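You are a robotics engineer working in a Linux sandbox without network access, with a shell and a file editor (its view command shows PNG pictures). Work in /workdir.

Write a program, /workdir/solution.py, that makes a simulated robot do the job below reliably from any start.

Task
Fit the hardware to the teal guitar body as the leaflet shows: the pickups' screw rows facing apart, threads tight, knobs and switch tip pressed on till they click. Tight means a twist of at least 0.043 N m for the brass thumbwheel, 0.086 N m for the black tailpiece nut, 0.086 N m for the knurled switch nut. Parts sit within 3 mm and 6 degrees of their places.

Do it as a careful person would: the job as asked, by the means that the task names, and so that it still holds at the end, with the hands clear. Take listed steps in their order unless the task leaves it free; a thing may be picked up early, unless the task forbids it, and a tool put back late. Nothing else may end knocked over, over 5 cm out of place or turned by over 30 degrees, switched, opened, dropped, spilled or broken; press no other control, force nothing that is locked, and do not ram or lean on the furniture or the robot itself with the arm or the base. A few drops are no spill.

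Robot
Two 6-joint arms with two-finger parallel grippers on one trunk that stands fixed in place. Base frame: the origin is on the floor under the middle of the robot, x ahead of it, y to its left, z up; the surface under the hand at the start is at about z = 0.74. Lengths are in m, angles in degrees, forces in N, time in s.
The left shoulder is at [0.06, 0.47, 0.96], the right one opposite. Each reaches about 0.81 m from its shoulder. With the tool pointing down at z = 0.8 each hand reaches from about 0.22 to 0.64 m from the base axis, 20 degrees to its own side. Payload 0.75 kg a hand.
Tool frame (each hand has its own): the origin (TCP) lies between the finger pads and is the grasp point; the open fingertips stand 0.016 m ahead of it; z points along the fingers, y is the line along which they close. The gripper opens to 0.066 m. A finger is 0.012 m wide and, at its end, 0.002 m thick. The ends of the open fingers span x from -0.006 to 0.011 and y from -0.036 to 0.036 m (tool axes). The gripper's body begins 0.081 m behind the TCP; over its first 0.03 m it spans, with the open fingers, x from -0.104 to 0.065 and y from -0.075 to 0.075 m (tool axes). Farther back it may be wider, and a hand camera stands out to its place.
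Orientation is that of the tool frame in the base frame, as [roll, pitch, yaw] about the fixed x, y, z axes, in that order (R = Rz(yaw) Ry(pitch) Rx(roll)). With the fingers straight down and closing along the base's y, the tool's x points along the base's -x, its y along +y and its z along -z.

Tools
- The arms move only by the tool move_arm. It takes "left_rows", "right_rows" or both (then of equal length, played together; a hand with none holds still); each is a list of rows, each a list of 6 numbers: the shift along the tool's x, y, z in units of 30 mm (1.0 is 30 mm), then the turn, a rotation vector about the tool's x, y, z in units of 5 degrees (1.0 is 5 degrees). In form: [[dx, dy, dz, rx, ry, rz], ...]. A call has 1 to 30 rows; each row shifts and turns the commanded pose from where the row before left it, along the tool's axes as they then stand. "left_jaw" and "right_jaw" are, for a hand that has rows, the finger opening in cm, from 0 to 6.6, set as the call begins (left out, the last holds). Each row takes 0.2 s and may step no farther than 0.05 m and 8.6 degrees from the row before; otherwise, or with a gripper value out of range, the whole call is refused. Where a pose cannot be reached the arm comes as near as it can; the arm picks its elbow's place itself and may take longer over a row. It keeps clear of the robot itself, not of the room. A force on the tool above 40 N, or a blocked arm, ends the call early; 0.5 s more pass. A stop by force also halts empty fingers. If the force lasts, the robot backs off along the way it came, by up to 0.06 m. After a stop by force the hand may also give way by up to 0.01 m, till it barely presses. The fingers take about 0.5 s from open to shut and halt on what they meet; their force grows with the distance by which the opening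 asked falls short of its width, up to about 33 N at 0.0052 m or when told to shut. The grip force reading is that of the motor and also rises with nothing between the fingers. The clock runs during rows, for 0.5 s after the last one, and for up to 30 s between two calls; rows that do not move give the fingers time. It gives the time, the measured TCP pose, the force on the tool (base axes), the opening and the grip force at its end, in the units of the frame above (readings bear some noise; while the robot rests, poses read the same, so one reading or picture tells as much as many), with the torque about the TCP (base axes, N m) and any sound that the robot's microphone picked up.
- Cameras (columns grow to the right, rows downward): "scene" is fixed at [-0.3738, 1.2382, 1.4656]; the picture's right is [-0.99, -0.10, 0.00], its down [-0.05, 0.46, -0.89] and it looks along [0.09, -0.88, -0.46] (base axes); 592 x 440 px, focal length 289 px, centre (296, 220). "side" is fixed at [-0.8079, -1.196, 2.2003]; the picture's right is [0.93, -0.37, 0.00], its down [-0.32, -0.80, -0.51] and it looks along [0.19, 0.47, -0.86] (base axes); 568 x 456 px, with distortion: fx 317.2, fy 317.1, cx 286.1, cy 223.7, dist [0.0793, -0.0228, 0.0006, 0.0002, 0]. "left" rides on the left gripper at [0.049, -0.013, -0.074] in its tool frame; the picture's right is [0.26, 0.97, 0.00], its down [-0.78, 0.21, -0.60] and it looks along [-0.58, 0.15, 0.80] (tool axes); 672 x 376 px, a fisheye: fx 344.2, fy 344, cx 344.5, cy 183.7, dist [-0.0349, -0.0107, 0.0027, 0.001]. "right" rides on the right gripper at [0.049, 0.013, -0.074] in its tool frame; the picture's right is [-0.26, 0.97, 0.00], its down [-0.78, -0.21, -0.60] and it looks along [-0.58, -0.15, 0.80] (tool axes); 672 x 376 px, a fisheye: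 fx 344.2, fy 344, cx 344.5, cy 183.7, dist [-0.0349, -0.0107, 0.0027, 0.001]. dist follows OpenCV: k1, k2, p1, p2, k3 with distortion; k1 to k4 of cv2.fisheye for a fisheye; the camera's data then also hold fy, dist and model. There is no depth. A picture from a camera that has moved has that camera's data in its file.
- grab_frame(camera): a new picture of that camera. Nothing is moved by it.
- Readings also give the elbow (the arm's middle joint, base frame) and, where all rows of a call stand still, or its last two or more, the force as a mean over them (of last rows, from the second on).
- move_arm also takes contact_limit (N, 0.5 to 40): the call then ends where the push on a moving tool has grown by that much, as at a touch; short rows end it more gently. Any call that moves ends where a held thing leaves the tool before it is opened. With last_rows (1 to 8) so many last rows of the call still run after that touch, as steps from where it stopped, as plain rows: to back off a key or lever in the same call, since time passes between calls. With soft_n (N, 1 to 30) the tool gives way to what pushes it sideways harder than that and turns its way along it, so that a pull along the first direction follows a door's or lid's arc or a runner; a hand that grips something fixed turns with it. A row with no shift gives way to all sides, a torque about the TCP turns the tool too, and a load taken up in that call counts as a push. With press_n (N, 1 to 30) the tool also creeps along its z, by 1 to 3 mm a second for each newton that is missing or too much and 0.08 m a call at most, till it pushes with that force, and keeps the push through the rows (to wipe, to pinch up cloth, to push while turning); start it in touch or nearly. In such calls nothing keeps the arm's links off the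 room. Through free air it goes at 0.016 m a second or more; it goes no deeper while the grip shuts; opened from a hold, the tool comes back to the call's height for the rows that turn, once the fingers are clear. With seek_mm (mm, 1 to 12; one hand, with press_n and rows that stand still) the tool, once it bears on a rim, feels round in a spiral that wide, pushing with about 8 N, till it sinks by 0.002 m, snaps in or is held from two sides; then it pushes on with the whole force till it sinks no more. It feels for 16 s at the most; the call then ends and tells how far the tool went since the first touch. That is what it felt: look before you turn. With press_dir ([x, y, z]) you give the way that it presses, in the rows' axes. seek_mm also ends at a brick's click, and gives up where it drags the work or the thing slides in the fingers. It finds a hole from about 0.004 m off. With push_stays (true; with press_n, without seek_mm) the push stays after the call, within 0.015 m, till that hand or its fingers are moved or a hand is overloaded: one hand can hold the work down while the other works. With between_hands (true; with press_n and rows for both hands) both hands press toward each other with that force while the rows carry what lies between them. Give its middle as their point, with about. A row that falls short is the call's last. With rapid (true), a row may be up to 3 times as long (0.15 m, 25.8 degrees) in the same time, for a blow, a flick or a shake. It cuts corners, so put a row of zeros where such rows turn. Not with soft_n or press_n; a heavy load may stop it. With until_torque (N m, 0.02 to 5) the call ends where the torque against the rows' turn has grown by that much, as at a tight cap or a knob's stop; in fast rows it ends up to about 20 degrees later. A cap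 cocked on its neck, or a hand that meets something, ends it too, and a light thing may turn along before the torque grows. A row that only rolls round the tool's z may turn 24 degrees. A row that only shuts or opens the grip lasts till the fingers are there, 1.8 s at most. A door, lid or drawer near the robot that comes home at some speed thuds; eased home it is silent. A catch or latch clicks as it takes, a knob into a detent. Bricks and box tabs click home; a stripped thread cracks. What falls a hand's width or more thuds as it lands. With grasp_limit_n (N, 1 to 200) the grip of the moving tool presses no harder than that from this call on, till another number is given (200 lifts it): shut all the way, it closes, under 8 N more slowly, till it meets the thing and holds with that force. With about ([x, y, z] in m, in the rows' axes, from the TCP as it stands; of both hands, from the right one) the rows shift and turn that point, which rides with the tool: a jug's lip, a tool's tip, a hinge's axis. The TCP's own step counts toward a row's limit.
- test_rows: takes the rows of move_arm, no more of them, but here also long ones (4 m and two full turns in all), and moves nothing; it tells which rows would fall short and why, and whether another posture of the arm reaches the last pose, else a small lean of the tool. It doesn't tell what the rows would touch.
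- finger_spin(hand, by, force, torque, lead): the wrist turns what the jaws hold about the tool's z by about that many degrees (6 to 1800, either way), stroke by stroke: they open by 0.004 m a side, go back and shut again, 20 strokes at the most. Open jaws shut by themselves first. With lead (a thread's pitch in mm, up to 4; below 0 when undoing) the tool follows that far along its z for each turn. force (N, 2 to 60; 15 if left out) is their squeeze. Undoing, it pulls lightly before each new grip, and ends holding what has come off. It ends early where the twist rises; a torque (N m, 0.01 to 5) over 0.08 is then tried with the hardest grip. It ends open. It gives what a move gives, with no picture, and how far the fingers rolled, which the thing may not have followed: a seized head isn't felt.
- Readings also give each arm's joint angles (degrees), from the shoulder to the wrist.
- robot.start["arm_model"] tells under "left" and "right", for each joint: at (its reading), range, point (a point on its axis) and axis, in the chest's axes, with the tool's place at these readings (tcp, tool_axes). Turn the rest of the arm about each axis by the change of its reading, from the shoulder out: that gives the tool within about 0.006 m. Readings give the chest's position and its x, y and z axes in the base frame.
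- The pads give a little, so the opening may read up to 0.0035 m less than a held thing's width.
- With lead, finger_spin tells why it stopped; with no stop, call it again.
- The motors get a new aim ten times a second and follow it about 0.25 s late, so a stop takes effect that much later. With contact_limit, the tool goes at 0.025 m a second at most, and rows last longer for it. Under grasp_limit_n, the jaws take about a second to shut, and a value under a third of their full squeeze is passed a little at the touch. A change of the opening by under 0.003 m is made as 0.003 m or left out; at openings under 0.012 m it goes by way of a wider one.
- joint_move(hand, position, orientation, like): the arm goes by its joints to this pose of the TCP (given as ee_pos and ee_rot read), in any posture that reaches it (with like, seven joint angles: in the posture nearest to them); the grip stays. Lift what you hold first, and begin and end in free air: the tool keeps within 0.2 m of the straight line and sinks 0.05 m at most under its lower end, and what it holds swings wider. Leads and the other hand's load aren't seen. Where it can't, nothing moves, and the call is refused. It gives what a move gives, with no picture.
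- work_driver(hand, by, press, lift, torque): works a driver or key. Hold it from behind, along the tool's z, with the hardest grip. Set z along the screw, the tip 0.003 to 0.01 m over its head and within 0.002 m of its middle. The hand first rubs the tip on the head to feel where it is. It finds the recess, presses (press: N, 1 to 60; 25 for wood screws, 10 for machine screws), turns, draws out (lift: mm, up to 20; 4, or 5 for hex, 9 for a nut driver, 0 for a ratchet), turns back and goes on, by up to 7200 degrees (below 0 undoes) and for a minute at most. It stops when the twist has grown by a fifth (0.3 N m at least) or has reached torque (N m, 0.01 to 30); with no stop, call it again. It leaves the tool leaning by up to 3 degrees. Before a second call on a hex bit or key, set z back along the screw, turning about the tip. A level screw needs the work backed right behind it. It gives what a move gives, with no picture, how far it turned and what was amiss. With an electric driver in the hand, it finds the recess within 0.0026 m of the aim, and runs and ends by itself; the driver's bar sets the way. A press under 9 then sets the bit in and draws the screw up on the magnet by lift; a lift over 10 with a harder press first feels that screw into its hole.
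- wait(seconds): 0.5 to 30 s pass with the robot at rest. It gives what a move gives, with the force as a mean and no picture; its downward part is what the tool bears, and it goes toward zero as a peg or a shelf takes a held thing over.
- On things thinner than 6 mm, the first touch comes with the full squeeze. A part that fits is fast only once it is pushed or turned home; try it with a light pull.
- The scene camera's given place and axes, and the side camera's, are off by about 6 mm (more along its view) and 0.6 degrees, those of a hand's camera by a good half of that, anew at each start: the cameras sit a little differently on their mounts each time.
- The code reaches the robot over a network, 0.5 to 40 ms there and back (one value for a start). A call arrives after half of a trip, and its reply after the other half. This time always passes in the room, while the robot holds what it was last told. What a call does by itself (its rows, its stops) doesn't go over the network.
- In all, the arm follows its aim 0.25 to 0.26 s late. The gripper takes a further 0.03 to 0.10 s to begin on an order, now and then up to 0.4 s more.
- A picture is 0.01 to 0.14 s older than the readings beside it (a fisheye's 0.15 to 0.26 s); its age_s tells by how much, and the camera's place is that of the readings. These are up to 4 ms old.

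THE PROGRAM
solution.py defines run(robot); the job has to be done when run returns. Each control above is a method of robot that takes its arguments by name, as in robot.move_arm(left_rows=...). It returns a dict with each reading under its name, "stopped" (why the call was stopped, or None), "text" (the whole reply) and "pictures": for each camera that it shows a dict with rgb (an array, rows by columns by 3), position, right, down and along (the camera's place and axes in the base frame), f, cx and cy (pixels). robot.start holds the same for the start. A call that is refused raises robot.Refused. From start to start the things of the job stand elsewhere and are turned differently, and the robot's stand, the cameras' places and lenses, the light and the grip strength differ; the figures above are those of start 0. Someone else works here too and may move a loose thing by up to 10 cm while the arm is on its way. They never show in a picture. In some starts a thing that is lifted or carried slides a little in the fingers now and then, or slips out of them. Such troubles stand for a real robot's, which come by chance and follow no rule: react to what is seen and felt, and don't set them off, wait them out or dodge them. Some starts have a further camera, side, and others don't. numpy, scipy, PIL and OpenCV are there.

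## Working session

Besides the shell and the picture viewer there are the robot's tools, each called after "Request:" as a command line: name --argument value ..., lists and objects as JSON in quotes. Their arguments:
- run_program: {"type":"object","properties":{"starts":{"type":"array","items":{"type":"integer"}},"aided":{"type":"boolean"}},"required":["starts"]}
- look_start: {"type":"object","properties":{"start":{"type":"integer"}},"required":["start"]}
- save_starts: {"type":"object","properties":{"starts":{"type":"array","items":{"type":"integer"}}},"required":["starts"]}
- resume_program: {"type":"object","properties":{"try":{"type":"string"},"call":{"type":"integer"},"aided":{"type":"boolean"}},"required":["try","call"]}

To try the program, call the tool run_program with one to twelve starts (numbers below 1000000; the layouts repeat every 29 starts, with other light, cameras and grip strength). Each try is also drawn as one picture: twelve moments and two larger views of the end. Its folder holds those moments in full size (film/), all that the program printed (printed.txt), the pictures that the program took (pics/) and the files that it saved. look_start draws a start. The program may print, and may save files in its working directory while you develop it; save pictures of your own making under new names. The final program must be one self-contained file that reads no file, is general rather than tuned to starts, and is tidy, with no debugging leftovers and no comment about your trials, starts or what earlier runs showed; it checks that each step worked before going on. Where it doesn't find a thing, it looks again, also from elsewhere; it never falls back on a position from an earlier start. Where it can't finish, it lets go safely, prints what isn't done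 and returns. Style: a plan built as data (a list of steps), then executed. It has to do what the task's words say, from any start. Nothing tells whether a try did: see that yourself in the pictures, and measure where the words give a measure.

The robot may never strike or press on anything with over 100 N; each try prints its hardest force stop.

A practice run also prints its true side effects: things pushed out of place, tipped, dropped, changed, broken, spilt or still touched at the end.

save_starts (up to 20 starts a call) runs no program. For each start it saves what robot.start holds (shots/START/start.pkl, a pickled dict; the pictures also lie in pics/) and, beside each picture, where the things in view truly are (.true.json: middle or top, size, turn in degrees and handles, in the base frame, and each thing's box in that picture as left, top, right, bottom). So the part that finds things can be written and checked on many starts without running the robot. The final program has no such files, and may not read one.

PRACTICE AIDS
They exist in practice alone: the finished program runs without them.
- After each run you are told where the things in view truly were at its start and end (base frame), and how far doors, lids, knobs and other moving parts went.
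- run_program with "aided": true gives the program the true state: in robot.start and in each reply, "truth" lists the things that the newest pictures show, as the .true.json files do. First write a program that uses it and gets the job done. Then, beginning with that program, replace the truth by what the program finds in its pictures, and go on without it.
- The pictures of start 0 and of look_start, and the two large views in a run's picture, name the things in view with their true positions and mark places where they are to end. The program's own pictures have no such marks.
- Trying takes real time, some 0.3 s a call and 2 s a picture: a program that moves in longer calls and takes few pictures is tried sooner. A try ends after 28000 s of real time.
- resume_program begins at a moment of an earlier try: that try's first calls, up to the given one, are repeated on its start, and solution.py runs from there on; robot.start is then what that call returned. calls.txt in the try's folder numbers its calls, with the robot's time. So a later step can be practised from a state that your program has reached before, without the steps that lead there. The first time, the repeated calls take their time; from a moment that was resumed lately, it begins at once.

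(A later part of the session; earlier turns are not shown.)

```bash
cd /workdir && ls runs | tail -12; cat dev/S.sh dev/L.sh; for d in runs/024*; do echo $d; grep -E "^(STEP|TROUBLE|FAILED|END)" $d/log.txt | awk '{printf "%s | ", $0} END {print ""}' | sed 's/STEP \([0-9]*\) [a-zA-Z 0-9]* t\([0-9]*\)/S\1/g; s/t[0-9]* #[0-9]* gap [^|]*//g' | cut -c1-1500; done
```

```text
023_start18
023_start2
023_start3
023_start7
024_start29
024_start32
024_start34
024_start36
024_start43
024_start47
024_start48
024_start55
#!/bin/bash
# S.sh run step [drop-pattern]
awk -v s="$2" '/^STEP/{on=($2==s)} on' /workdir/runs/$1/log.txt | sed -E 's/(left|right) joints allow[^]]*\]( \| )?//;s/stops so far[^|]*(\| )?//' | grep -v '>> *$' | grep -v "${3:-      steer}" | sed 's/  */ /g;s/\[ /[/g;s/ \]/]/g;s/; the commanded.*//' | cut -c1-170
#!/bin/bash
# L.sh run [pattern-to-drop]
sed -n '/saved stock/,$p' /workdir/runs/$1/log.txt | sed -E 's/(left|right) joints allow[^]]*\]( \| )?//;s/stops so far[^|]*(\| )?//' | grep -v '>> *$' | grep -v "${2:-      steer}" | sed 's/  */ /g;s/\[ /[/g;s/ \]/]/g;s/; the commanded.*//' | cut -c1-170
runs/024_start29
S0 | S1 | TROUBLE the pickup is not where it was | S2 | S3 | TROUBLE the left arm was stopped on its way: stopped in row 12 (left hand): the held thing left the tool; the commanded pose is now the measured one | S4 | S5 | S6 | S7 | S8 | TROUBLE the tailpiece nut is not in the fingers | TROUBLE the tailpiece nut would not go into its place | TROUBLE the tailpiece nut would not go into its place | TROUBLE the tailpiece nut is not in the fingers | TROUBLE the tailpiece nut is not where it was | TROUBLE the tailpiece nut is not where it was | TROUBLE the tailpiece nut is not where it was | FAILED 8 the tailpiece nut could not be fitted | S9 | TROUBLE the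 tailpiece nut is not where it was | TROUBLE the tailpiece nut is not where it was | TROUBLE the tailpiece nut is not where it was | TROUBLE the tailpiece nut is not where it was | TROUBLE the tailpiece nut is not where it was | TROUBLE the tailpiece nut is not where it was | TROUBLE the tailpiece nut is not where it was | FAILED 9 the tailpiece nut could not be fitted | S10 | S11 | S12 | S13 | S14 | TROUBLE the knob lies badly in the fingers | S15 | S16 | S17 | S18 | S19 | TROUBLE the fingers did not get around the switch tip | TROUBLE the switch tip is not in the fingers | TROUBLE the switch tip is not in the fingers | TROUBLE the switch tip is not in the fingers | TROUBLE the fingers did not get around the switch tip | TROUBLE the fingers did not get around the switch tip | TROUBLE the switch tip is not in the fingers | FAILED 
runs/024_start32
S0 | S1 | S2 | S3 | S4 | S5 | S6 | S7 | S8 | TROUBLE the fingers did not get around the tailpiece nut | TROUBLE the left arm was stopped on its way: stopped in row 4 (left hand): the held thing left the tool; the commanded pose is now the measured one | TROUBLE the left arm was stopped on its way: stopped in row 5 (left hand): the held thing left the tool; the commanded pose is now the measured one | S9 | TROUBLE the tailpiece nut is not where it was | TROUBLE the tailpiece nut is not where it was | TROUBLE the tailpiece nut is not where it was | TROUBLE the tailpiece nut is not where it was | TROUBLE the tailpiece nut is not where it was | TROUBLE the tailpiece nut is not where it was | TROUBLE the tailpiece nut is not where it was | FAILED 9 the tailpiece nut could not be fitted | S10 | S11 | S12 | TROUBLE the knob did not click | S13 | S14 | S15 | S16 | TROUBLE the fingers did not get around the pickguard | S17 | S18 | TROUBLE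 the fingers did not get around the switch nut | TROUBLE the switch nut is not where it was | TROUBLE the switch nut is not in the fingers | TROUBLE the right arm was stopped on its way: stopped in row 9 (right hand): the held thing left the tool; the commanded pose is now the measured one | TROUBLE the switch nut is not where it was | TROUBLE the switch nut is not in the fingers | TROUBLE the switch nut is not where it was | FAILED 18 the switch nut could not be fitted | S19 | TROUBLE the switch tip did not click | TROUBLE the switch tip did not clic
runs/024_start34
S0 | S1 | S2 | S3 | S4 | S5 | S6 | S7 | S8 | S9 | S10 | S11 | TROUBLE the control panel is not where it was | S12 | TROUBLE the knob is not where it was | TROUBLE the knob is not where it was | TROUBLE the knob is not where it was | TROUBLE the knob is not where it was | TROUBLE the knob is not where it was | TROUBLE the knob is not where it was | TROUBLE the knob is not where it was | FAILED 12 the knob could not be fitted | S13 | S14 | S15 | S16 | S17 | S18 | S19 | END fails [12] t2316 | 
runs/024_start36
S0 | S1 | TROUBLE the pickup does not sit in its place | S2 | TROUBLE the pickup ring is not in the fingers | S3 | S4 | TROUBLE the fingers did not get around the thumbwheel | TROUBLE the thumbwheel is not in the fingers | S5 | S6 | S7 | S8 | TROUBLE the tailpiece nut is not in the fingers | TROUBLE the tailpiece nut is not in the fingers | TROUBLE the fingers did not get around the tailpiece nut | TROUBLE the left arm was stopped on its way: stopped in row 5 (left hand): the held thing left the tool; the commanded pose is now the measured one | TROUBLE the left arm was stopped on its way: stopped in row 5 (left hand): the held thing left the tool; the commanded pose is now the measured one | TROUBLE the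 left arm was stopped on its way: stopped in row 5 (left hand): the held thing left the tool; the commanded pose is now the measured one | TROUBLE the left arm was stopped on its way: stopped in row 5 (left hand): the held thing left the tool; the commanded pose is now the measured one | FAILED 8 the tailpiece nut could not be fitted | S9 | TROUBLE the tailpiece nut is not where it was | FAILED 9 Traceback (most recent call last): | S10 | TROUBLE the left arm was stopped on its way: refused: row 12 steps farther than a row can; nothing moved | TROUBLE the left arm was stopped on its way: refused: row 12 steps farther than a row can; nothing moved | TROUBLE the left arm was stopped on its way: refused: row 12 steps farther than a row can; nothing moved | TROUBLE the left arm wa
runs/024_start43
S0 | S1 | TROUBLE the fingers did not get around the pickup | S2 | S3 | S4 | S5 | S6 | S7 | S8 | TROUBLE the fingers did not get around the tailpiece nut | S9 | TROUBLE the tailpiece nut is not in the fingers | S10 | S11 | S12 | TROUBLE the knob is not where it was | S13 | TROUBLE the knob is not where it was | S14 | S15 | S16 | S17 | S18 | S19 | TROUBLE the switch tip would not go into its place | END fails [] t2389 | 
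runs/024_start47
S0 | S1 | S2 | S3 | S4 | S5 | S6 | TROUBLE the fingers did not get around the bridge | TROUBLE the bridge does not sit in its place | FAILED 6 a bridge is nowhere to be seen | S7 | S8 | S9 | TROUBLE the tailpiece nut is not where it was | TROUBLE the tailpiece nut is not where it was | TROUBLE the tailpiece nut is not where it was | TROUBLE the tailpiece nut is not where it was | TROUBLE the tailpiece nut is not where it was | TROUBLE the tailpiece nut is not where it was | TROUBLE the tailpiece nut is not where it was | FAILED 9 the tailpiece nut could not be fitted | S10 | S11 | S12 | S13 | S14 | TROUBLE the knob is not where it was | S15 | TROUBLE the knob is not where it was | TROUBLE the left arm was stopped on its way: stopped in row 8 (left hand): the held thing left the tool; the commanded pose is now the measured one | TROUBLE the knob is not in the fingers | TROUBLE the knob is not in the fingers | TROUBLE the knob is not in the fingers | TROUBLE the knob is not in the fingers | TROUBLE the fingers did not get around the knob | FAILED 15 the knob could not be fitted | END fails [6, 9, 15] t2438 | 
runs/024_start48
S0 | S1 | S2 | S3 | S4 | TROUBLE the thumbwheel is not in the fingers | S5 | S6 | S7 | S8 | TROUBLE the fingers did not get around the tailpiece nut | S9 | TROUBLE the fingers did not get around the tailpiece nut | TROUBLE the left arm was stopped on its way: stopped in row 5 (left hand): the held thing left the tool; the commanded pose is now the measured one | TROUBLE the fingers did not get around the tailpiece nut | TROUBLE the left arm was stopped on its way: stopped in row 5 (left hand): the held thing left the tool; the commanded pose is now the measured one | TROUBLE the fingers did not get around the tailpiece nut | TROUBLE the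 left arm was stopped on its way: stopped in row 6 (left hand): the held thing left the tool; the commanded pose is now the measured one | TROUBLE the left arm was stopped on its way: stopped in row 5 (left hand): the held thing left the tool; the commanded pose is now the measured one | FAILED 9 the tailpiece nut could not be fitted | S10 | S11 | TROUBLE the right arm was stopped on its way: stopped in row 6 (right hand): the held thing left the tool; the commanded pose is now the measured one | FAILED 11 a control panel is nowhere to be seen | S12 | FAILED 12 Traceback (most recent call last): | END fails [9, 11, 12] t1845 | 
runs/024_start55
S0 | S1 | S2 | S3 | S4 | S5 | S6 | S7 | S8 | TROUBLE the fingers did not get around the tailpiece nut | TROUBLE the left arm was stopped on its way: stopped in row 6 (left hand): the force on the tool passed its limit at 40 N (the readings are from after the stop); the commanded pose is now the measured one | TROUBLE the left arm was stopped on its way: stopped in row 6 (left hand): the held thing left the tool; the commanded pose is now the measured one | TROUBLE the tailpiece nut is not where it was | TROUBLE the tailpiece nut is not where it was | TROUBLE the tailpiece nut is not where it was | TROUBLE the tailpiece nut is not where it was | FAILED 8 the tailpiece nut could not be fitted | S9 | TROUBLE the tailpiece nut is not where it was | TROUBLE the tailpiece nut is not where it was | TROUBLE the tailpiece nut is not where it was | TROUBLE the tailpiece nut is not where it was | TROUBLE the tailpiece nut is not where it was | TROUBLE the tailpiece nut is not where it was | TROUBLE the tailpiece nut is not where it was | FAILED 9 the tailpiece nut could not be fitted | S10 | S11 | S12 | S13 | S14 | S15 | S16 | TROUBLE no arm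 can bring the pickguard to its place | S17 | TROUBLE the switch plate is not in the fingers | S18 | TROUBLE the fingers did not get around the switch nut | TROUBLE the fingers did not get around the switch nut | TROUBLE the fingers did not get around the switch nut | TROUBLE the switch nut is not in the fingers | TROUBLE the right arm was stopped on
```

```bash
cd /workdir && dev/S.sh 024_start34 8 | head -60; echo ......; dev/S.sh 024_start29 8 | head -70
```

```text
STEP 8 tailpiece nut 1 t0
 leg right relay cost 6.0 lean 23 t543 #401 gap 27.9 ff 0 F [12. 2. -2.] 
 inspect p73 tailpiece nut [0.5 0.3 -0.7 -0. -0. 0.] 52/53
 at [-0.02 -0.02 -0.31 0.04 0.02 -0.1] t795 #406 gap 33.7 ff 0 F [-23. -9. 4.] 
 shut [-0.24 -0.23 -0.22 0.04 0.02 -0.1] t797 #407 gap 16.8 ff 33 F [-12. -5. 4.] 
 in hand p74 tailpiece nut [0.2 -0.1 0.3 0. -0. -0.] 46/58
 body [0.7 1.27 0.22 0.03 -0.04 -0.06] 116 116
 in hand p75 tailpiece nut [-0.1 -0.1 0.2 -0. -0. -0.] 51/59
 put [0.2 0.14 0.05 0.21 -0.13 -0.23] t805 #412 gap 16.8 ff 33 F [2. 1. 7.] 
 leg left last cost 0.0 lean 0 t788 #414 gap 65.9 ff 0 F [11. -2. -2.] 
 body [1.03 -0. 0.77 -0.09 0.09 -0.1] 161 164
 inspect p76 tailpiece nut [0.3 -0.8 -0.2 -0. -0. -0.] 44/50
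 at [-0.1 0.17 0.12 -0.09 -0.91 0.25] t818 #419 gap 34.0 ff 0 F [3. -2. 5.] 
 shut [-0.29 0.28 0.51 -0.1 -1.01 0.25] t820 #420 gap 16.4 ff 33 F [3. -3. 8.] 
 in hand p77 tailpiece nut [1.6 -0.1 0.3 -0. 0. 0.] 34/50
 body [-1.79 0.61 -0.94 0. 0.05 -0.1] 40 40
 in hand p78 tailpiece nut [-0.2 0. 0.3 -0. -0. 0.] 30/49
 over [0.05 -0.16 10.75 -0.05 -0.12 -0.17] t826 #425 gap 16.4 ff 33 F [-1. 1. 4.] 
 in [1.27 0.03 6.05 0.06 -0.22 -0.17] t827 #426 gap 16.4 ff 33 F [2. -2. 6.] 
 down [1.27 0.03 6.05 0.06 -0.22 -0.17] t827 #426 gap 16.4 ff 33 F [2. -2. 6.] 
 strokes -96 -156 lean 0
 stroke 59 [0.67 0.21 2.2] 0.01 t849 #442 gap 16.7 ff 33 F [8. -4. 8.] 
 stroke 119 [0.56 0.32 2.29] -0.02 t858 #449 gap 16.4 ff 33 F [11. -8. 10.] 
 stroke 179 [1.46 0.21 1.] -0.04 t863 #452 gap 16.8 ff 33 F [4. -1. 5.] 
 stroke 238 [0.99 0.6 -0.51] -0.03 t867 #454 gap 16.2 ff 33 F [1. 0. 4.] 
 stroke 297 [1.49 0.59 -1.4] -0.03 t871 #456 gap 15.7 ff 33 F [-7. 5. -0.] 
 stroke 357 [0.16 0.91 -0.44] -0.01 t876 #459 gap 16.7 ff 34 F [-11. 10. -1.] 
 stroke 416 [0.36 0.7 0.25] -0.01 t880 #461 gap 16.5 ff 32 F [-2. 2. 3.] 
 stroke 475 [0.69 0.71 0.16] 0.01 t884 #463 gap 15.7 ff 33 F [-4. 6. 2.] 
 stroke 534 [0.76 0.7 -0.05] -0.0 t888 #465 gap 16.7 ff 32 F [-7. 8. 0.] 
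 stroke 593 [0.78 0.61 -0.55] -0.03 t892 #467 gap 16.7 ff 33 F [-7. 8. 0.] 
 stroke 652 [0.77 0.51 -0.95] -0.0 t896 #469 gap 15.7 ff 33 F [-5. 7. 1.] 
 stroke 711 [0.67 0.61 -1.05] -0.01 t900 #471 gap 16.7 ff 33 F [-5. 7. 1.] 
 stroke 770 [0.87 0.51 -1.15] -0.03 t904 #473 gap 16.7 ff 34 F [-9. 9. -0.] 
 stroke 828 [0.86 0.5 -1.35] -0.02 t908 #475 gap 15.7 ff 33 F [-7. 8. -0.] 
 stroke 887 [0.48 0.81 -0.48] -0.03 t913 #478 gap 16.7 ff 33 F [-0. 3. -0.] 
 stroke 946 [0.77 0.39 0.92] -0.08 t918 #480 gap 16.9 ff 34 F [1. 3. 1.] 
 stroke 1006 [1.06 0.41 0.45] 0.01 t923 #483 gap 16.5 ff 33 F [8. -6. 0.] 
 stroke 1065 [0.99 1.01 0.15] -0.01 t927 #485 gap 16.7 ff 33 F [3. -2. -0.] 
 stroke 1124 [0.59 0.99 0.24] 0.02 t932 #488 gap 16.9 ff 33 F [-4. 4. 6.] 
 stroke 1183 [-0.31 1.22 0.02] 0.05 t936 #491 gap 16.7 ff 33 F [10. -7. 2.] 
 stroke 1242 [0.08 1.02 -0.85] -0.05 t942 #495 gap 16.7 ff 33 F [-1. 2. 1.] 
 stroke 1302 [0.4 1.01 -0.95] -0.03 t947 #497 gap 16.9 ff 33 F [-7. 6. -1.] 
 stroke 1360 [0.39 1.01 -1.15] -0.03 t950 #499 gap 16.7 ff 33 F [9. -5. 2.] 
 stroke 1419 [0.5 1.31 -1.24] -0.01 t954 #501 gap 16.7 ff 33 F [2. -1. 2.] 
 stroke 1478 [0.58 1. 0.04] 0.03 t960 #504 gap 16.9 ff 33 F [6. -2. 4.] 
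 stroke 1537 [0.39 1. 0.13] 0.03 t964 #506 gap 16.7 ff 33 F [-4. 4. 2.] 
 stroke 1596 [0.59 0.9 -0.17] -0.0 t968 #508 gap 16.7 ff 34 F [-3. 5. 3.] 
 stroke 1655 [0.67 0.5 -0.27] -0.03 t972 #510 gap 16.9 ff 33 F [4. -1. 3.] 
 stroke 1714 [0.88 0.41 -0.26] 0.01 t976 #512 gap 16.8 ff 34 F [4. -1. 4.] 
 stroke 1773 [0.77 0.4 -0.56] 0.0 t980 #514 gap 16.4 ff 34 F [5. -2. 4.] 
 stroke 1832 [0.86 0.42 -0.66] 0.01 t985 #516 gap 16.8 ff 33 F [-7. 7. -1.] 
 stroke 1891 [1.08 0.41 -0.76] 0.02 t990 #518 gap 16.9 ff 33 F [-6. 6. 0.] 
 stroke 1950 [1.18 0.3 -0.96] 0.02 t996 #520 gap 16.4 ff 34 F [-12. 10. 1.] 
 stroke 2010 [1.08 0.32 -1.06] 0.03 t1002 #522 gap 16.7 ff 33 F [-7. 6. -0.] 
 stroke 2069 [1.18 0.33 -1.16] -0.02 t1007 #524 gap 16.9 ff 33 F [-3. 3. 0.] 
 stroke 2128 [1.17 0.31 -1.36] 0.03 t1012 #526 gap 16.4 ff 32 F [-7. 7. -0.] 
 #528 >> stopped in row 11 (left hand): the torque grew by the amount asked
 stroke 2170 T [0.86 0.32 -1.56] 0.11 t1019 #529 gap 16.4 ff 33 F [9. -7. 4.] 
 #533 >> stopped in row 7 (left hand): the torque grew by the amount asked
......
STEP 8 tailpiece nut 1 t0
 leg right relay cost 5.2 lean 18 t595 #430 gap 27.6 ff 0 F [11. 2. -0.] 
 inspect p84 tailpiece nut [-3. -1. -1. -0. 0. 0.] 48/50
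 at [-0.39 0.33 -0.35 -0.05 -0.08 0.25] t813 #436 gap 33.6 ff 0 F [-24. -4. 4.] 
 shut [-1.41 0.2 0.1 -0.04 0.02 0.27] t814 #437 gap 16.5 ff 33 F [-24. -4. 3.] 
 in hand p85 tailpiece nut [-0.3 -0.1 0.1 -0. 0. 0.] 40/49
 body [0.65 0.93 -0.06 0.05 -0.02 0.03] 101 108
 in hand p86 tailpiece nut [-0.1 -0.1 0.1 -0. 0. 0.] 35/49
 put [0.55 0.42 -0.05 -0.04 -0.03 -0.16] t823 #442 gap 16.5 ff 33 F [6. 7. 6.] 
 leg left last cost 0.0 lean 0 t805 #444 gap 66.0 ff 0 F [11. -2. -0.] 
 body [0.31 -0.09 0.57 -0.01 0.03 -0.06] 141 154
 inspect p87 tailpiece nut [0.1 -1. -0.3 -0. -0. 0.] 45/51
 at [-0.46 -0.52 0.5 -0.11 -0.73 0.07] t837 #449 gap 33.9 ff 0 F [2. -4. 5.] 
 shut [-0.3 -0.39 1.31 -0.11 -0.73 0.06] t838 #450 gap 16.8 ff 33 F [5. -7. 8.] 
 in hand p88 tailpiece nut [0.5 0. 0.1 -0. 0. 0.] 27/50
 body [-0.18 0.87 -0.37 0.02 0.01 -0.6] 43 43
 in hand p89 tailpiece nut [-0.4 -0.2 0.6 0. -0.1 0.] 32/51
 over [-0.11 -0.23 11.4 -0.07 -0.22 0.23] t848 #459 gap 16.8 ff 33 F [-14. 12. -2.] 
 in [-0.28 1.11 7.39 0.64 -0.2 0.18] t850 #461 gap 16.8 ff 33 F [12. -9. 10.] 
 down [-0.14 1.28 7.47 0.73 -0.19 0.28] t852 #463 gap 16.8 ff 32 F [1. 0. 6.] 
 strokes -96 -156 lean 0
 stroke 60 [0.42 1.04 1.5] -0.05 t871 #477 gap 5.7 ff 33 F [4. -2. 6.] 
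TROUBLE the tailpiece nut is not in the fingers t871 #477 gap 5.7 ff 33 F [4. -2. 6.] 
 body [0.02 0.67 -0. 0. 0.01 0.43] 30 30
 body [0.78 -0.85 0.18 -0.02 -0. -0.07] 74 89
 relocated p91 tailpiece nut [0.8 -3.5 -2.6 -5.4 2.3 0.] 42/114
 body [-0.8 -0.65 -0.6 0.01 0.01 0.16] 42 42
 spot tailpiece nut 0.93B 0.08 0.08 0.07B 0.07 0.07
 leg left last cost 0.6 lean 6 t888 #486 gap 66.0 ff 0 F [19. -14. 0.] 
 body [-0.36 1.75 -0.27 0.01 -0. -0.76] 35 35
 inspect p93 tailpiece nut [-2.7 0.4 0. -0. -0. -0.] 52/52
 at [0.3 0.09 0.27 0.05 0.18 -0.31] t895 #491 gap 33.9 ff 0 F [10. -8. 2.] 
 shut [0.33 0.11 2.01 0.04 -0.12 -0.33] t897 #492 gap 16.5 ff 33 F [16. -13. 4.] 
 in hand p94 tailpiece nut [-1.5 0.4 -1.4 0.1 -0. -0.] 31/48
 body [0.7 -0.68 0.09 0. 0.01 0.29] 47 47
 in hand p95 tailpiece nut [0.6 0. -1. -0. 0. -0.] 36/47
 over [-0.21 -0.28 11.35 -0.02 0.01 -0.23] t902 #497 gap 16.5 ff 33 F [4. -4. 6.] 
 in [-0.51 -0.03 9.52 0.18 0.02 -0.21] t903 #498 gap 16.5 ff 33 F [-1. 1. 8.] 
 #500 >> the left tool went since the first touch: [-0.0009, 0.0005, -0.0003]
 seek [-0.18 -0.47 8.96 0.99 -0.16 -0.19] t921 #501 gap 16.5 ff 33 F [-5. 3. 7.] 
 down [-0.14 3.71 16.39 -0.22 -0.11 -0.19] t922 #502 gap 16.5 ff 33 F [-15. 12. 0.] 
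 body [0.1 -0.05 0.04 0.01 -0. -0.11] 51 51
 in hand p97 tailpiece nut [0.1 -0.1 -0.7 -0. 0. 0.] 39/48
 over [0.2 0.39 11.09 0.05 -0.16 0.06] t928 #508 gap 16.5 ff 33 F [6. -6. -0.] 
 in [0.02 1.06 9.41 0.75 -0.14 0.1] t929 #509 gap 16.5 ff 33 F [10. -9. 11.] 
 #511 >> the left tool went since the first touch: [0.0002, 0.001, -0.0005]
 seek [-1.2 1.17 9.08 1.38 -0.45 -0.42] t947 #512 gap 16.5 ff 33 F [-12. 8. 7.] 
 down [-0.65 3.69 15.7 0.27 -0.28 -0.28] t948 #513 gap 16.5 ff 33 F [-15. 12. 0.] 
 body [0.08 -0.14 -0.38 0.01 0.04 0.13] 45 45
 in hand p99 tailpiece nut [-0.3 -0.1 -0.6 -0.1 0.1 0.] 40/46
 over [-0.06 0.11 10.65 -0.45 0.1 0.05] t956 #521 gap 16.5 ff 34 F [-9. 6. -0.] 
 in [-0.09 0.62 10.44 -0.45 0.1 0.05] t957 #522 gap 16.5 ff 33 F [-14. 11. 5.] 
 #524 >> the left tool went since the first touch: [0.006, 0.0009, -0.0006]
 seek [-3.42 6.36 9.55 0.56 0.01 0.26] t975 #525 gap 16.5 ff 33 F [-10. 12. 7.] 
 down [-1.65 4.88 9.87 0.36 0.01 0.15] t976 #526 gap 16.5 ff 33 F [18. -11. 2.] 
TROUBLE the tailpiece nut would not go into its place t977 #527 gap 16.5 ff 34 F [16. -10. 1.] 
 body [-0.45 0.43 0.3 0. -0.03 -0.12] 37 37
 in hand p101 tailpiece nut [0. -0.1 -0.3 -0.1 0.1 0.] 43/46
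 put [0.21 2.1 1.79 0.51 0.03 -0.03] t985 #534 gap 16.5 ff 33 F [19. -16. 4.] 
 body [-0.47 0.07 0.06 -0.03 0.01 -0.17] 80 84
 spot tailpiece nut 0.95B 0.14B 0.14B 0.07 0.06B 0.05
 leg left last cost 0.6 lean 6 t992 #539 gap 66.0 ff 0 F [-3. 3. 2.] 
 body [-0.37 0.5 0.06 -0.01 -0.01 -0.05] 35 35
 inspect p103 tailpiece nut [0.1 -0.6 0. -0. -0. -0.] 51/51
 at [-0.83 0.05 -0.1 0.12 0.06 0.16] t998 #543 gap 33.9 ff 0 F [-18. 14. 3.] 
 shut [-1.52 -0.66 0.26 0.31 -0.04 0.07] t1000 #544 gap 15.9 ff 33 F [-17. 13. 1.] 
 in hand p104 tailpiece nut [0.2 0.3 -1.1 0.1 -0. -0.] 42/51
 body [1.14 -0.65 0.01 -0.04 0.04 0.41] 44 44
 in hand p105 tailpiece nut [0.3 -0.1 -0.5 0.1 -0. -0.] 46/52
 over [0.14 -0.26 11.36 -0.79 0.15 -0.27] t1009 #554 gap 15.9 ff 33 F [-14. 12. -1.] 
```

```bash
cd /workdir && dev/S.sh 024_start32 8 | head -70; echo ......; dev/S.sh 024_start32 18 | head -50
```

```text
STEP 8 tailpiece nut 1 t0
 leg right relay cost 3.2 lean 6 t555 #424 gap 27.8 ff 0 F [5. 1. -7.] 
 inspect p74 tailpiece nut [0.4 1.8 -0. 0. 0. 0.] 44/49
 at [0.23 0.42 0.35 0.23 0.02 -0.06] t784 #433 gap 33.8 ff 0 F [-8. -5. 0.] 
 shut [-1.49 0.03 -0.81 0.23 0.12 -0.06] t786 #434 gap 16.5 ff 28 F [-8. -5. 2.] 
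 in hand p75 tailpiece nut [0.4 -0.1 -0.1 -0. -0. 0.] 39/46
 body [0.61 1.46 1.14 0.02 -0. -0.4] 120 120
 in hand p76 tailpiece nut [-0. 0.1 0.1 -0. -0. 0.] 33/46
 put [-1.57 0.05 -1.11 -0.2 -0.16 0.07] t793 #439 gap 16.5 ff 27 F [-10. -18. 3.] 
 leg left last cost 0.0 lean 0 t775 #441 gap 66.0 ff 0 F [10. -3. -2.] 
 body [0.41 -0.51 0.7 -0.09 0.14 0.16] 122 124
 inspect p77 tailpiece nut [0.6 -1.5 -0.5 -0. -0. 0.] 47/50
 at [-0.07 0.1 -0.22 0.07 0.33 0.03] t812 #451 gap 34.0 ff 0 F [-8. 14. -1.] 
 shut [-0.39 -0.12 -0.2 0.07 0.23 0.13] t813 #452 gap 16.9 ff 29 F [2. -2. 1.] 
 in hand p78 tailpiece nut [0.7 0.1 0.5 0. -0.1 -0.] 33/50
 body [-1.56 0.57 -0.77 0.02 0.04 -0.28] 33 33
 in hand p79 tailpiece nut [0.1 -0.2 0.5 -0. -0. -0.] 27/51
 over [-0.29 1.88 14.49 0.3 -0.11 0.25] t819 #457 gap 16.9 ff 28 F [5. -3. 3.] 
 in [1.02 0.42 5.96 0.59 -0.1 0.2] t820 #458 gap 16.8 ff 28 F [3. -2. 4.] 
 down [1.02 0.42 5.96 0.59 -0.1 0.2] t820 #458 gap 16.8 ff 28 F [3. -2. 4.] 
 strokes -102 -156 lean 0
 stroke 54 [0.67 0.25 1.52] -0.03 t839 #472 gap 16.4 ff 28 F [11. -7. 7.] 
 stroke 107 [0.27 0.93 0.33] 0.01 t843 #474 gap 15.9 ff 28 F [-2. 4. 2.] 
 stroke 160 [-0.23 1.35 -1.49] 0.01 t847 #476 gap 15.8 ff 28 F [-4. 6. 0.] 
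 stroke 213 [-0.24 1.24 -0.58] -0.04 t853 #480 gap 15.8 ff 27 F [10. -6. 5.] 
 stroke 266 [-0.44 1.13 -0.28] -0.05 t860 #485 gap 15.9 ff 28 F [4. -1. 7.] 
 stroke 319 [-0.25 1.13 -1.38] -0.01 t866 #489 gap 15.9 ff 28 F [1. 0. 3.] 
 stroke 373 [0.05 1.11 -0.86] -0.03 t871 #493 gap 15.8 ff 28 F [10. -7. 3.] 
 stroke 426 [0.38 1.04 -1.17] -0.04 t875 #495 gap 15.8 ff 28 F [8. -5. 0.] 
 stroke 479 [-0.16 1.02 -0.68] -0.01 t880 #498 gap 15.8 ff 27 F [-13. 12. -0.] 
 stroke 532 [0.33 0.71 0.13] -0.07 t884 #500 gap 15.9 ff 28 F [-16. 15. 0.] 
 stroke 585 [-0.17 1.29 -0.55] -0.03 t888 #503 gap 15.9 ff 29 F [15. -13. 0.] 
 stroke 639 [0.03 1.01 1.92] -0.02 t897 #510 gap 16.8 ff 28 F [0. 1. 2.] 
 stroke 692 [-0.35 0.82 1.32] -0.03 t906 #517 gap 17.0 ff 28 F [2. 1. 8.] 
 stroke 745 [0.26 0.84 0.51] -0.01 t910 #519 gap 17.0 ff 28 F [-12. 13. 2.] 
 stroke 798 [0.36 0.74 -0.18] -0.05 t914 #521 gap 16.6 ff 28 F [4. -0. 4.] 
 stroke 851 [0.25 0.83 -1.08] -0.06 t918 #523 gap 15.8 ff 28 F [-0. 3. 3.] 
 stroke 904 [0.37 1.14 1.73] -0.03 t924 #528 gap 16.8 ff 28 F [-7. 6. 3.] 
 stroke 958 [-1.04 1.1 1.46] -0.06 t933 #535 gap 17.0 ff 28 F [-16. 10. 8.] 
 stroke 1011 [0.14 1.03 0.92] -0.01 t941 #542 gap 17.0 ff 28 F [9. -6. 10.] 
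 stroke 1064 [0.78 0.65 0.02] -0.01 t945 #544 gap 16.6 ff 28 F [5. -3. 5.] 
 stroke 1118 [0.15 0.91 1.33] -0.03 t954 #551 gap 16.4 ff 28 F [2. -1. 9.] 
 stroke 1171 [0.87 0.74 0.73] 0.03 t958 #553 gap 16.8 ff 28 F [9. -6. 10.] 
 stroke 1224 [1.08 0.64 -0.17] -0.05 t962 #555 gap 17.0 ff 28 F [11. -7. 7.] 
TROUBLE the fingers did not get around the tailpiece nut t965 #558 gap 26.1 ff 0 F [4. -3. 2.] 
 body [0.27 -2.06 0.21 -0.03 -0.02 0.23] 119 130
 body [0.66 0.42 -0.16 0. -0.02 -0.08] 21 21
 relocated p81 tailpiece nut [0.1 -0. 3.2 -4.4 -1.6 -0.1] 72/104
 leg left last cost 0.1 lean 5 t975 #564 gap 66.0 ff 0 F [-13. 10. 0.] 
 body [-0.7 0.86 0.02 -0. -0.01 -0.09] 32 32
 inspect p82 tailpiece nut [0.9 0.2 -0.7 0. 0.1 0.] 41/50
 at [-0.71 0.35 -0.56 -0.06 -0.7 -0.36] t981 #568 gap 34.0 ff 0 F [3. -2. 4.] 
 shut [-0.85 0.08 -0.16 -0.06 -0.8 -0.36] t983 #569 gap 16.8 ff 28 F [4. -2. 7.] 
 in hand p83 tailpiece nut [-0.1 0.2 0.7 0. -0.1 -0.] 32/51
 #571 >> stopped in row 4 (left hand): the held thing left the tool
TROUBLE the left arm was stopped on its way: stopped in row 4 (left hand): the held thing left the tool
 body [-0.59 0.12 0.02 -0. 0. 0.44] 29 29
 body [0.92 0.3 -0.19 0.04 -0.07 0.2] 62 77
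 relocated p85 tailpiece nut [1.5 0.6 2.3 4.4 -0.7 0.] 67/114
 leg left last cost 0.1 lean 4 t993 #578 gap 66.0 ff 0 F [-19. 17. -2.] 
 body [0.29 -0.43 0.3 0. -0.02 -0.11] 42 42
 inspect p86 tailpiece nut [-0.6 0.1 -0.2 0. 0. -0.] 42/50
 at [-1.31 -0.33 -0.37 -0.04 -0.5 0.12] t1005 #587 gap 34.0 ff 0 F [-14. 11. 1.] 
 shut [-1.57 0.35 -0.66 -0.14 -0.51 0.12] t1007 #588 gap 16.5 ff 28 F [-13. 10. 1.] 
 in hand p87 tailpiece nut [1. 0. 0.5 -0. -0. -0.] 31/52
 #590 >> stopped in row 5 (left hand): the held thing left the tool
TROUBLE the left arm was stopped on its way: stopped in row 5 (left hand): the held thing left the tool
 body [-4.36 -4.42 -0.34 0.02 0.01 1.18] 76 80
 body [1.77 0.15 -0.28 0.01 -0.03 0.04] 21 21
 relocated p89 tailpiece nut [0.6 0.7 1.4 -1.6 1.1 -0.] 78/105
......
STEP 18 switch nut t0
 leg right last cost 4.6 lean 12 t2409 #1682 gap 66.0 ff 0 F [7. 6. 2.] 
 inspect p432 switch nut [-0.4 0.1 -0. -0. 0. -0.] 65/59
 at [-0.38 -0.03 0.22 -0.08 0.73 0.11] t2417 #1688 gap 35.0 ff 0 F [14. 4. 2.] 
 shut [-0.72 -0.14 0.5 -0.08 0.53 0.11] t2419 #1689 gap 16.9 ff 28 F [12. 4. 2.] 
 in hand p433 switch nut [0.1 -0.1 -0.7 -0. -0.1 0.] 66/57
 body [-0.03 0.12 0.27 0.01 0.01 -0.05] 55 55
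 in hand p434 switch nut [0.3 0.1 -0.5 0. -0.1 -0.] 66/58
 over [0.29 -0.05 10.27 0.37 -0.11 -0.01] t2427 #1696 gap 16.9 ff 28 F [-18. -13. 1.] 
 in [-0.07 0.5 5.77 0.37 -0.11 -0.01] t2429 #1698 gap 16.7 ff 28 F [17. 14. 6.] 
 down [-0.07 0.5 5.77 0.37 -0.11 -0.01] t2429 #1698 gap 16.7 ff 28 F [17. 14. 6.] 
 strokes -156 156 lean 4
 stroke 312 [0.15 0.62 -0.76] 0.01 t2448 #1707 gap 17.9 ff 28 F [14. 12. 10.] 
TROUBLE the fingers did not get around the switch nut t2455 #1710 gap 26.9 ff 0 F [8. 6. 5.] 
 body [-0.16 0.52 0.31 0.01 0.02 -0.24] 70 70
 body [1.26 -0.25 0.44 -0.09 0.04 0.23] 66 70
 relocated p436 switch nut [-3. 3.2 -0.1 -2. 5. 0.1] 65/121
 leg right last cost 2.9 lean 10 t2466 #1716 gap 65.9 ff 0 F [9. 5. 4.] 
 body [-0.9 -0.29 0.04 -0. -0.01 -0.14] 51 51
 inspect p437 switch nut [3.3 0.7 -0. -0. 0. -0.] 26/58
TROUBLE the switch nut is not where it was t2470 #1718 gap 65.9 ff 0 F [20. 16. -3.] 
 body [0.83 -0.06 -0.22 -0.01 -0. 0.33] 34 34
 body [-0.37 0.33 0.98 -0.09 -0.04 -0.18] 78 82
 relocated p439 switch nut [-1.4 -0.5 5.9 6. 8.4 0.] 108/129
 leg right last cost 2.8 lean 12 t2476 #1723 gap 65.9 ff 0 F [-12. -9. 0.] 
 body [-0. -0.72 -0.01 -0. 0. -0.21] 9 9
 inspect p440 switch nut [-1.4 -0.6 0. 0. -0.1 0.] 48/59
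 at [-0. 0.07 -0.19 -0.21 -0.31 0.26] t2490 #1732 gap 34.9 ff 0 F [6. 5. 4.] 
 shut [-1.86 -2.43 -0.88 0.21 -0.63 0.32] t2496 #1733 gap 11.1 ff 28 F [5. 3. 9.] 
TROUBLE the switch nut is not in the fingers t2496 #1733 gap 11.1 ff 28 F [5. 3. 9.] 
 body [0.02 -0.31 -0.18 -0. -0.01 0.05] 41 41
 body [0.61 0.74 0.68 -0.09 -0. -0.] 76 81
 relocated p442 switch nut [-2.5 -1.9 6.6 -5.6 26.9 -0.1] 83/126
 leg right last cost 3.4 lean 16 t2507 #1740 gap 65.9 ff 0 F [-16. -13. 0.] 
 body [-1.62 0.16 -0.61 0.1 -0.08 -0.29] 93 95
 inspect p443 switch nut [1.2 0.4 -1. -0. -0. -0.] 64/59
 at [0.34 -0.14 0.12 0.84 -0.4 0.16] t2520 #1747 gap 34.9 ff 0 F [10. 6. 3.] 
 shut [-1.68 0.5 1.47 0.82 -0.3 0.26] t2522 #1748 gap 17.7 ff 28 F [-0. -0. -0.] 
 in hand p444 switch nut [-1.1 -0.4 1.4 -0.1 0.2 0.] 42/57
 #1750 >> stopped in row 9 (right hand): the held thing left the tool
TROUBLE the right arm was stopped on its way: stopped in row 9 (right hand): the held thing left the tool
 body [0. 0. 0. 0. 0. -0.] 0 40
 body [1.24 -5.18 -0.29 0.05 -0.01 -0.5] 49 53
 relocated p446 switch nut [0.9 -2.6 -3.3 -5.3 5.1 -0.1] 73/123
 leg right relay cost 15.0 lean 9 t2536 #1758 gap 66.0 ff 0 F [-23. -18. -2.] 
 body [2. -0.08 -0.8 -0.01 0.07 -0.55] 30 38
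 inspect p447 switch nut [-0.5 -5.3 -0.5 -0. 0. -0.] 20/59
TROUBLE the switch nut is not where it was t2545 #1760 gap 66.0 ff 0 F [20. 15. -2.] 
 body [0.47 0.38 0.04 0. 0.01 -0.05] 32 32
 body [-0.27 0.02 0.22 0.02 0.01 0.33] 78 81
```

```bash
cd /workdir && for d in runs/024*; do echo $d; grep -E "strokes|stroke [0-9]+ T" $d/log.txt | awk '/strokes/{printf "\n  [%s %s L%s]",$2,$3,$5;next}{printf " %s",$2}'; echo; done; grep -h "released.*tailpiece \[" runs/024*/log.txt | sed 's/  */ /g'; grep -h "released.*\(thumbwheel\|switch nut\|tailpiece nut\)" runs/024*/log.txt | sed 's/  */ /g'
```

```text
runs/024_start29

  [156 -156 L0] 2161 2164 2183
  [156 -156 L0] 2138 2139 2141
  [-96 -156 L0]
  [-99 -156 L0]
  [-156 156 L2] 2251 2252 2253
runs/024_start32

  [156 -156 L0] 2137 2138 2138
  [156 -156 L0] 2154 2165 2178
  [-102 -156 L0]
  [-96 -156 L0] 1101 1123 1147
  [-156 156 L4]
runs/024_start34

  [156 -156 L0] 2155 2158 2174
  [156 -156 L0] 1334 1411 2301 2304 2304
  [-96 -156 L0] 2170 2182 2185
  [90 6 L0] 2259 2271 2285
  [-156 156 L2] 2222 2224 2226
runs/024_start36

  [156 -156 L0]
  [156 -156 L0] 1832 1838 1842
  [156 -156 L0] 2129 2131 2136
  [-105 -156 L0]
  [-102 -156 L0]
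  [-102 -156 L0]
runs/024_start43

  [156 -156 L0] 2161 2165 2185
  [156 -156 L0] 2146 2155 2162
  [-105 -156 L0]
  [-105 -156 L0] 2292 2298 2304
  [81 -6 L0] 2149 2164 2237 2303
  [81 -9 L0] 57 66 75
  [-156 156 L0] 2207 2210 2212
runs/024_start47

  [156 -156 L0] 2178 2179 2183
  [156 -156 L0] 2163 2165 2188
  [-99 -156 L0] 2374 2396 2402
runs/024_start48

  [39 -30 L14]
  [39 -30 L14] 653 653 654
  [156 -156 L0] 2173 2174 2175
  [-93 -156 L6]
  [-93 -156 L6] 1972 1973 1974
  [96 3 L0]
  [96 6 L0]
  [96 9 L0]
runs/024_start55

  [156 -156 L0] 2140 2141 2142
  [156 -156 L0] 2130 2132 2139
  [-105 -156 L0]
  [-24 21 L20]
  [-24 21 L20]
  [-24 21 L20]
  [-24 21 L20]
  [-24 21 L20]
 released p83 tailpiece [ 0.6 -0.2 1.7 -0.5 0.3 0.1] 52/64
 released p73 tailpiece [-0.2 -0.5 -0. -0.2 -0.2 0. ] 44/65
 released p72 tailpiece [ 0.3 -0.5 1.9 1.1 0.2 -0.4] 32/46
 released p90 tailpiece [-0.3 -0.3 -0.5 -0.3 -0.2 -0.2] 36/49
 released p76 tailpiece [ 0.4 0.5 0.4 -1.1 1.3 -0.1] 48/65
 released p139 tailpiece [ 0.5 -0.5 -0.4 0.5 0.9 0.1] 47/65
 released p76 tailpiece [ 0.5 -0.2 1.2 -0.3 1. 0.3] 61/83
 released p90 tailpiece [ 0.2 -1.4 1. -0.5 0.3 -0.1] 57/84
 released p70 thumbwheel [ 1. -0.8 -1.4 -0.1 0.4 0. ] 81/94
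 released p77 thumbwheel [ 0.6 -1. -1.8 -0.3 0.4 0. ] 78/95
 released p192 switch nut [-0.8 -0.1 -3.1 0.1 -0.4 0. ] 44/54
 released p60 thumbwheel [ 0.9 -0.3 -0.8 -0.6 0.2 -0. ] 82/95
 released p67 thumbwheel [ 0.3 -0.6 -1.7 -0.1 0.1 -0. ] 78/94
 released p90 tailpiece nut [-1.2 0.6 1.3 -0.5 0.5 0. ] 23/49
 released p59 thumbwheel [ 0.3 -0.6 -1.2 -0.4 0.4 0. ] 79/92
 released p66 thumbwheel [ 0.1 -0.8 -1.6 -0.5 0. -0. ] 77/95
 released p79 tailpiece nut [ 0.7 -0. -0.4 -0.1 -0.3 -0. ] 41/47
 released p86 tailpiece nut [ 0.2 -0. 0.2 -0.3 -0. 0. ] 24/48
 released p262 switch nut [ 0.9 0.1 2. -0. 0.1 -0. ] 57/60
 released p75 thumbwheel [ 0.2 0.2 -0.4 -0.7 0.2 -0. ] 89/96
 released p82 thumbwheel [ 0.1 -0.2 -0.7 -0.4 0.1 0. ] 82/96
 released p63 thumbwheel [ 0.1 -0.6 -1.4 -0.1 0.1 -0. ] 76/96
 released p70 thumbwheel [-0. -0.5 -1.2 -0.4 0.2 -0. ] 78/96
 released p89 tailpiece nut [ 0.4 0.5 -0.2 -0.3 -0.1 0. ] 34/48
 released p98 tailpiece nut [-0. -0. -0. -0.1 0.1 -0. ] 28/50
 released p152 switch nut [-0.2 -0.3 0.3 0.1 -0.2 -0. ] 51/59
 released p62 thumbwheel [ 1.2 -0.8 -0.9 -0.6 0.1 0. ] 84/96
 released p69 thumbwheel [ 0.4 -1.2 -2.3 -0.1 -0.2 0. ] 75/95
 released p146 tailpiece nut [ 0.6 0.1 1.1 -0. -0. -0. ] 30/48
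 released p61 thumbwheel [ 0.1 0.4 -0.5 0.4 0.5 -0. ] 76/93
 released p68 thumbwheel [ 0.2 -0. -0.7 -0.6 0.2 -0. ] 83/92
 released p85 tailpiece nut [ 0.5 0.3 0.2 0.3 -0. -0. ] 31/45
 released p57 thumbwheel [ 0.4 -0.6 -1. -0.5 0.2 -0. ] 83/92
 released p82 thumbwheel [ 0.2 -0.1 -0.4 -0.3 0.3 -0. ] 78/94
```

```bash
cd /workdir && for s in 4 5 7 9 18 19; do dev/S.sh 024_start43 $s | grep truth; dev/S.sh 024_start34 $s | grep truth; done; cat dev/v.py; cat dev/sub.py
```

```text
 truth [([-61.0, 37.0, 6.0], [2, 10], -64.0, 0)]
 truth [([-61.0, 38.0, 6.0], [2, 10], 122.0, 0)]
 truth [([-61.0, 37.0, 6.0], [2, 10], -64.0, 0), ([-60.0, -37.0, 6.0], [2, 10], -98.0, 0)]
 truth [([-61.0, 38.0, 6.0], [2, 10], 122.0, 0), ([-61.0, -36.0, 6.0], [2, 10], -39.0, 0)]
 truth [([-110.0, 1.0, 9.0], [2, 16], 82.0, 0)]
 truth [([-111.0, 2.0, 9.0], [2, 16], 90.0, 0)]
 truth [([-111.0, -40.0, 16.0], [9, 22], 50.0, 0), ([-111.0, 42.0, 16.0], [9, 22], -126.0, 0)]
 truth [([-110.0, 43.0, 16.0], [9, 22], -72.0, 0), ([-111.0, -39.0, 16.0], [9, 22], -131.0, 0)]
 truth [([-111.0, -40.0, 16.0], [9, 22], 50.0, 0), ([-111.0, 42.0, 16.0], [9, 22], -126.0, 0)]
 truth [([-110.0, 43.0, 16.0], [9, 22], -72.0, 0), ([-111.0, -39.0, 16.0], [9, 22], -131.0, 0)]
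 truth []
 truth []
from lib import *
import os
KINDS_={k.name+('L' if k.upright else ''):k for k in globals().copy().values() if isinstance(k,Kind)}
# v.py cols scale run n n n ; scale>=2 crops around the fitted thing
ims=[];names=[];sc=float(sys.argv[2])
for a in sys.argv[3:]:
    if not a.isdigit():run='runs/'+a;continue
    f=glob.glob('%s/%03d[lr].pkl'%(run,int(a)))[0];p=getpic(f);E=None;X=apply(p.tool,[0,0,12])
    for g in glob.glob('%s/%03d_*.fit'%(run,int(a))):
        n,T,p.arm.base=load(g);p.place();E=np.vstack([e for l,e in KINDS_[n].edges(T,p)])[::2];X=apply(T,[0,0,KINDS_[n].height/2])
    if sc>=1.5:im=crop(p,X,int(180/sc),sc,E)
    else:im=dots(p,E,im=p.d['pic']['rgb'].copy()) if E is not None else p.d['pic']['rgb'].copy()
    ims.append(im);names.append(run[5:]+'/'+a)
mont(ims,'pics/a.png',int(sys.argv[1]),sc if sc<1.5 else 1,names)
def sub(f,a,b,n=1):
    f=f if '/' in f else '/workdir/dev/src/'+[x for x in __import__('os').listdir('/workdir/dev/src') if x.startswith(f+'_')][0]
    s=open(f).read();assert (s.count(a)==1 if n==1 else s.count(a)>=1),(f,s.count(a),a);open(f,'w').write(s.replace(a,b))
```

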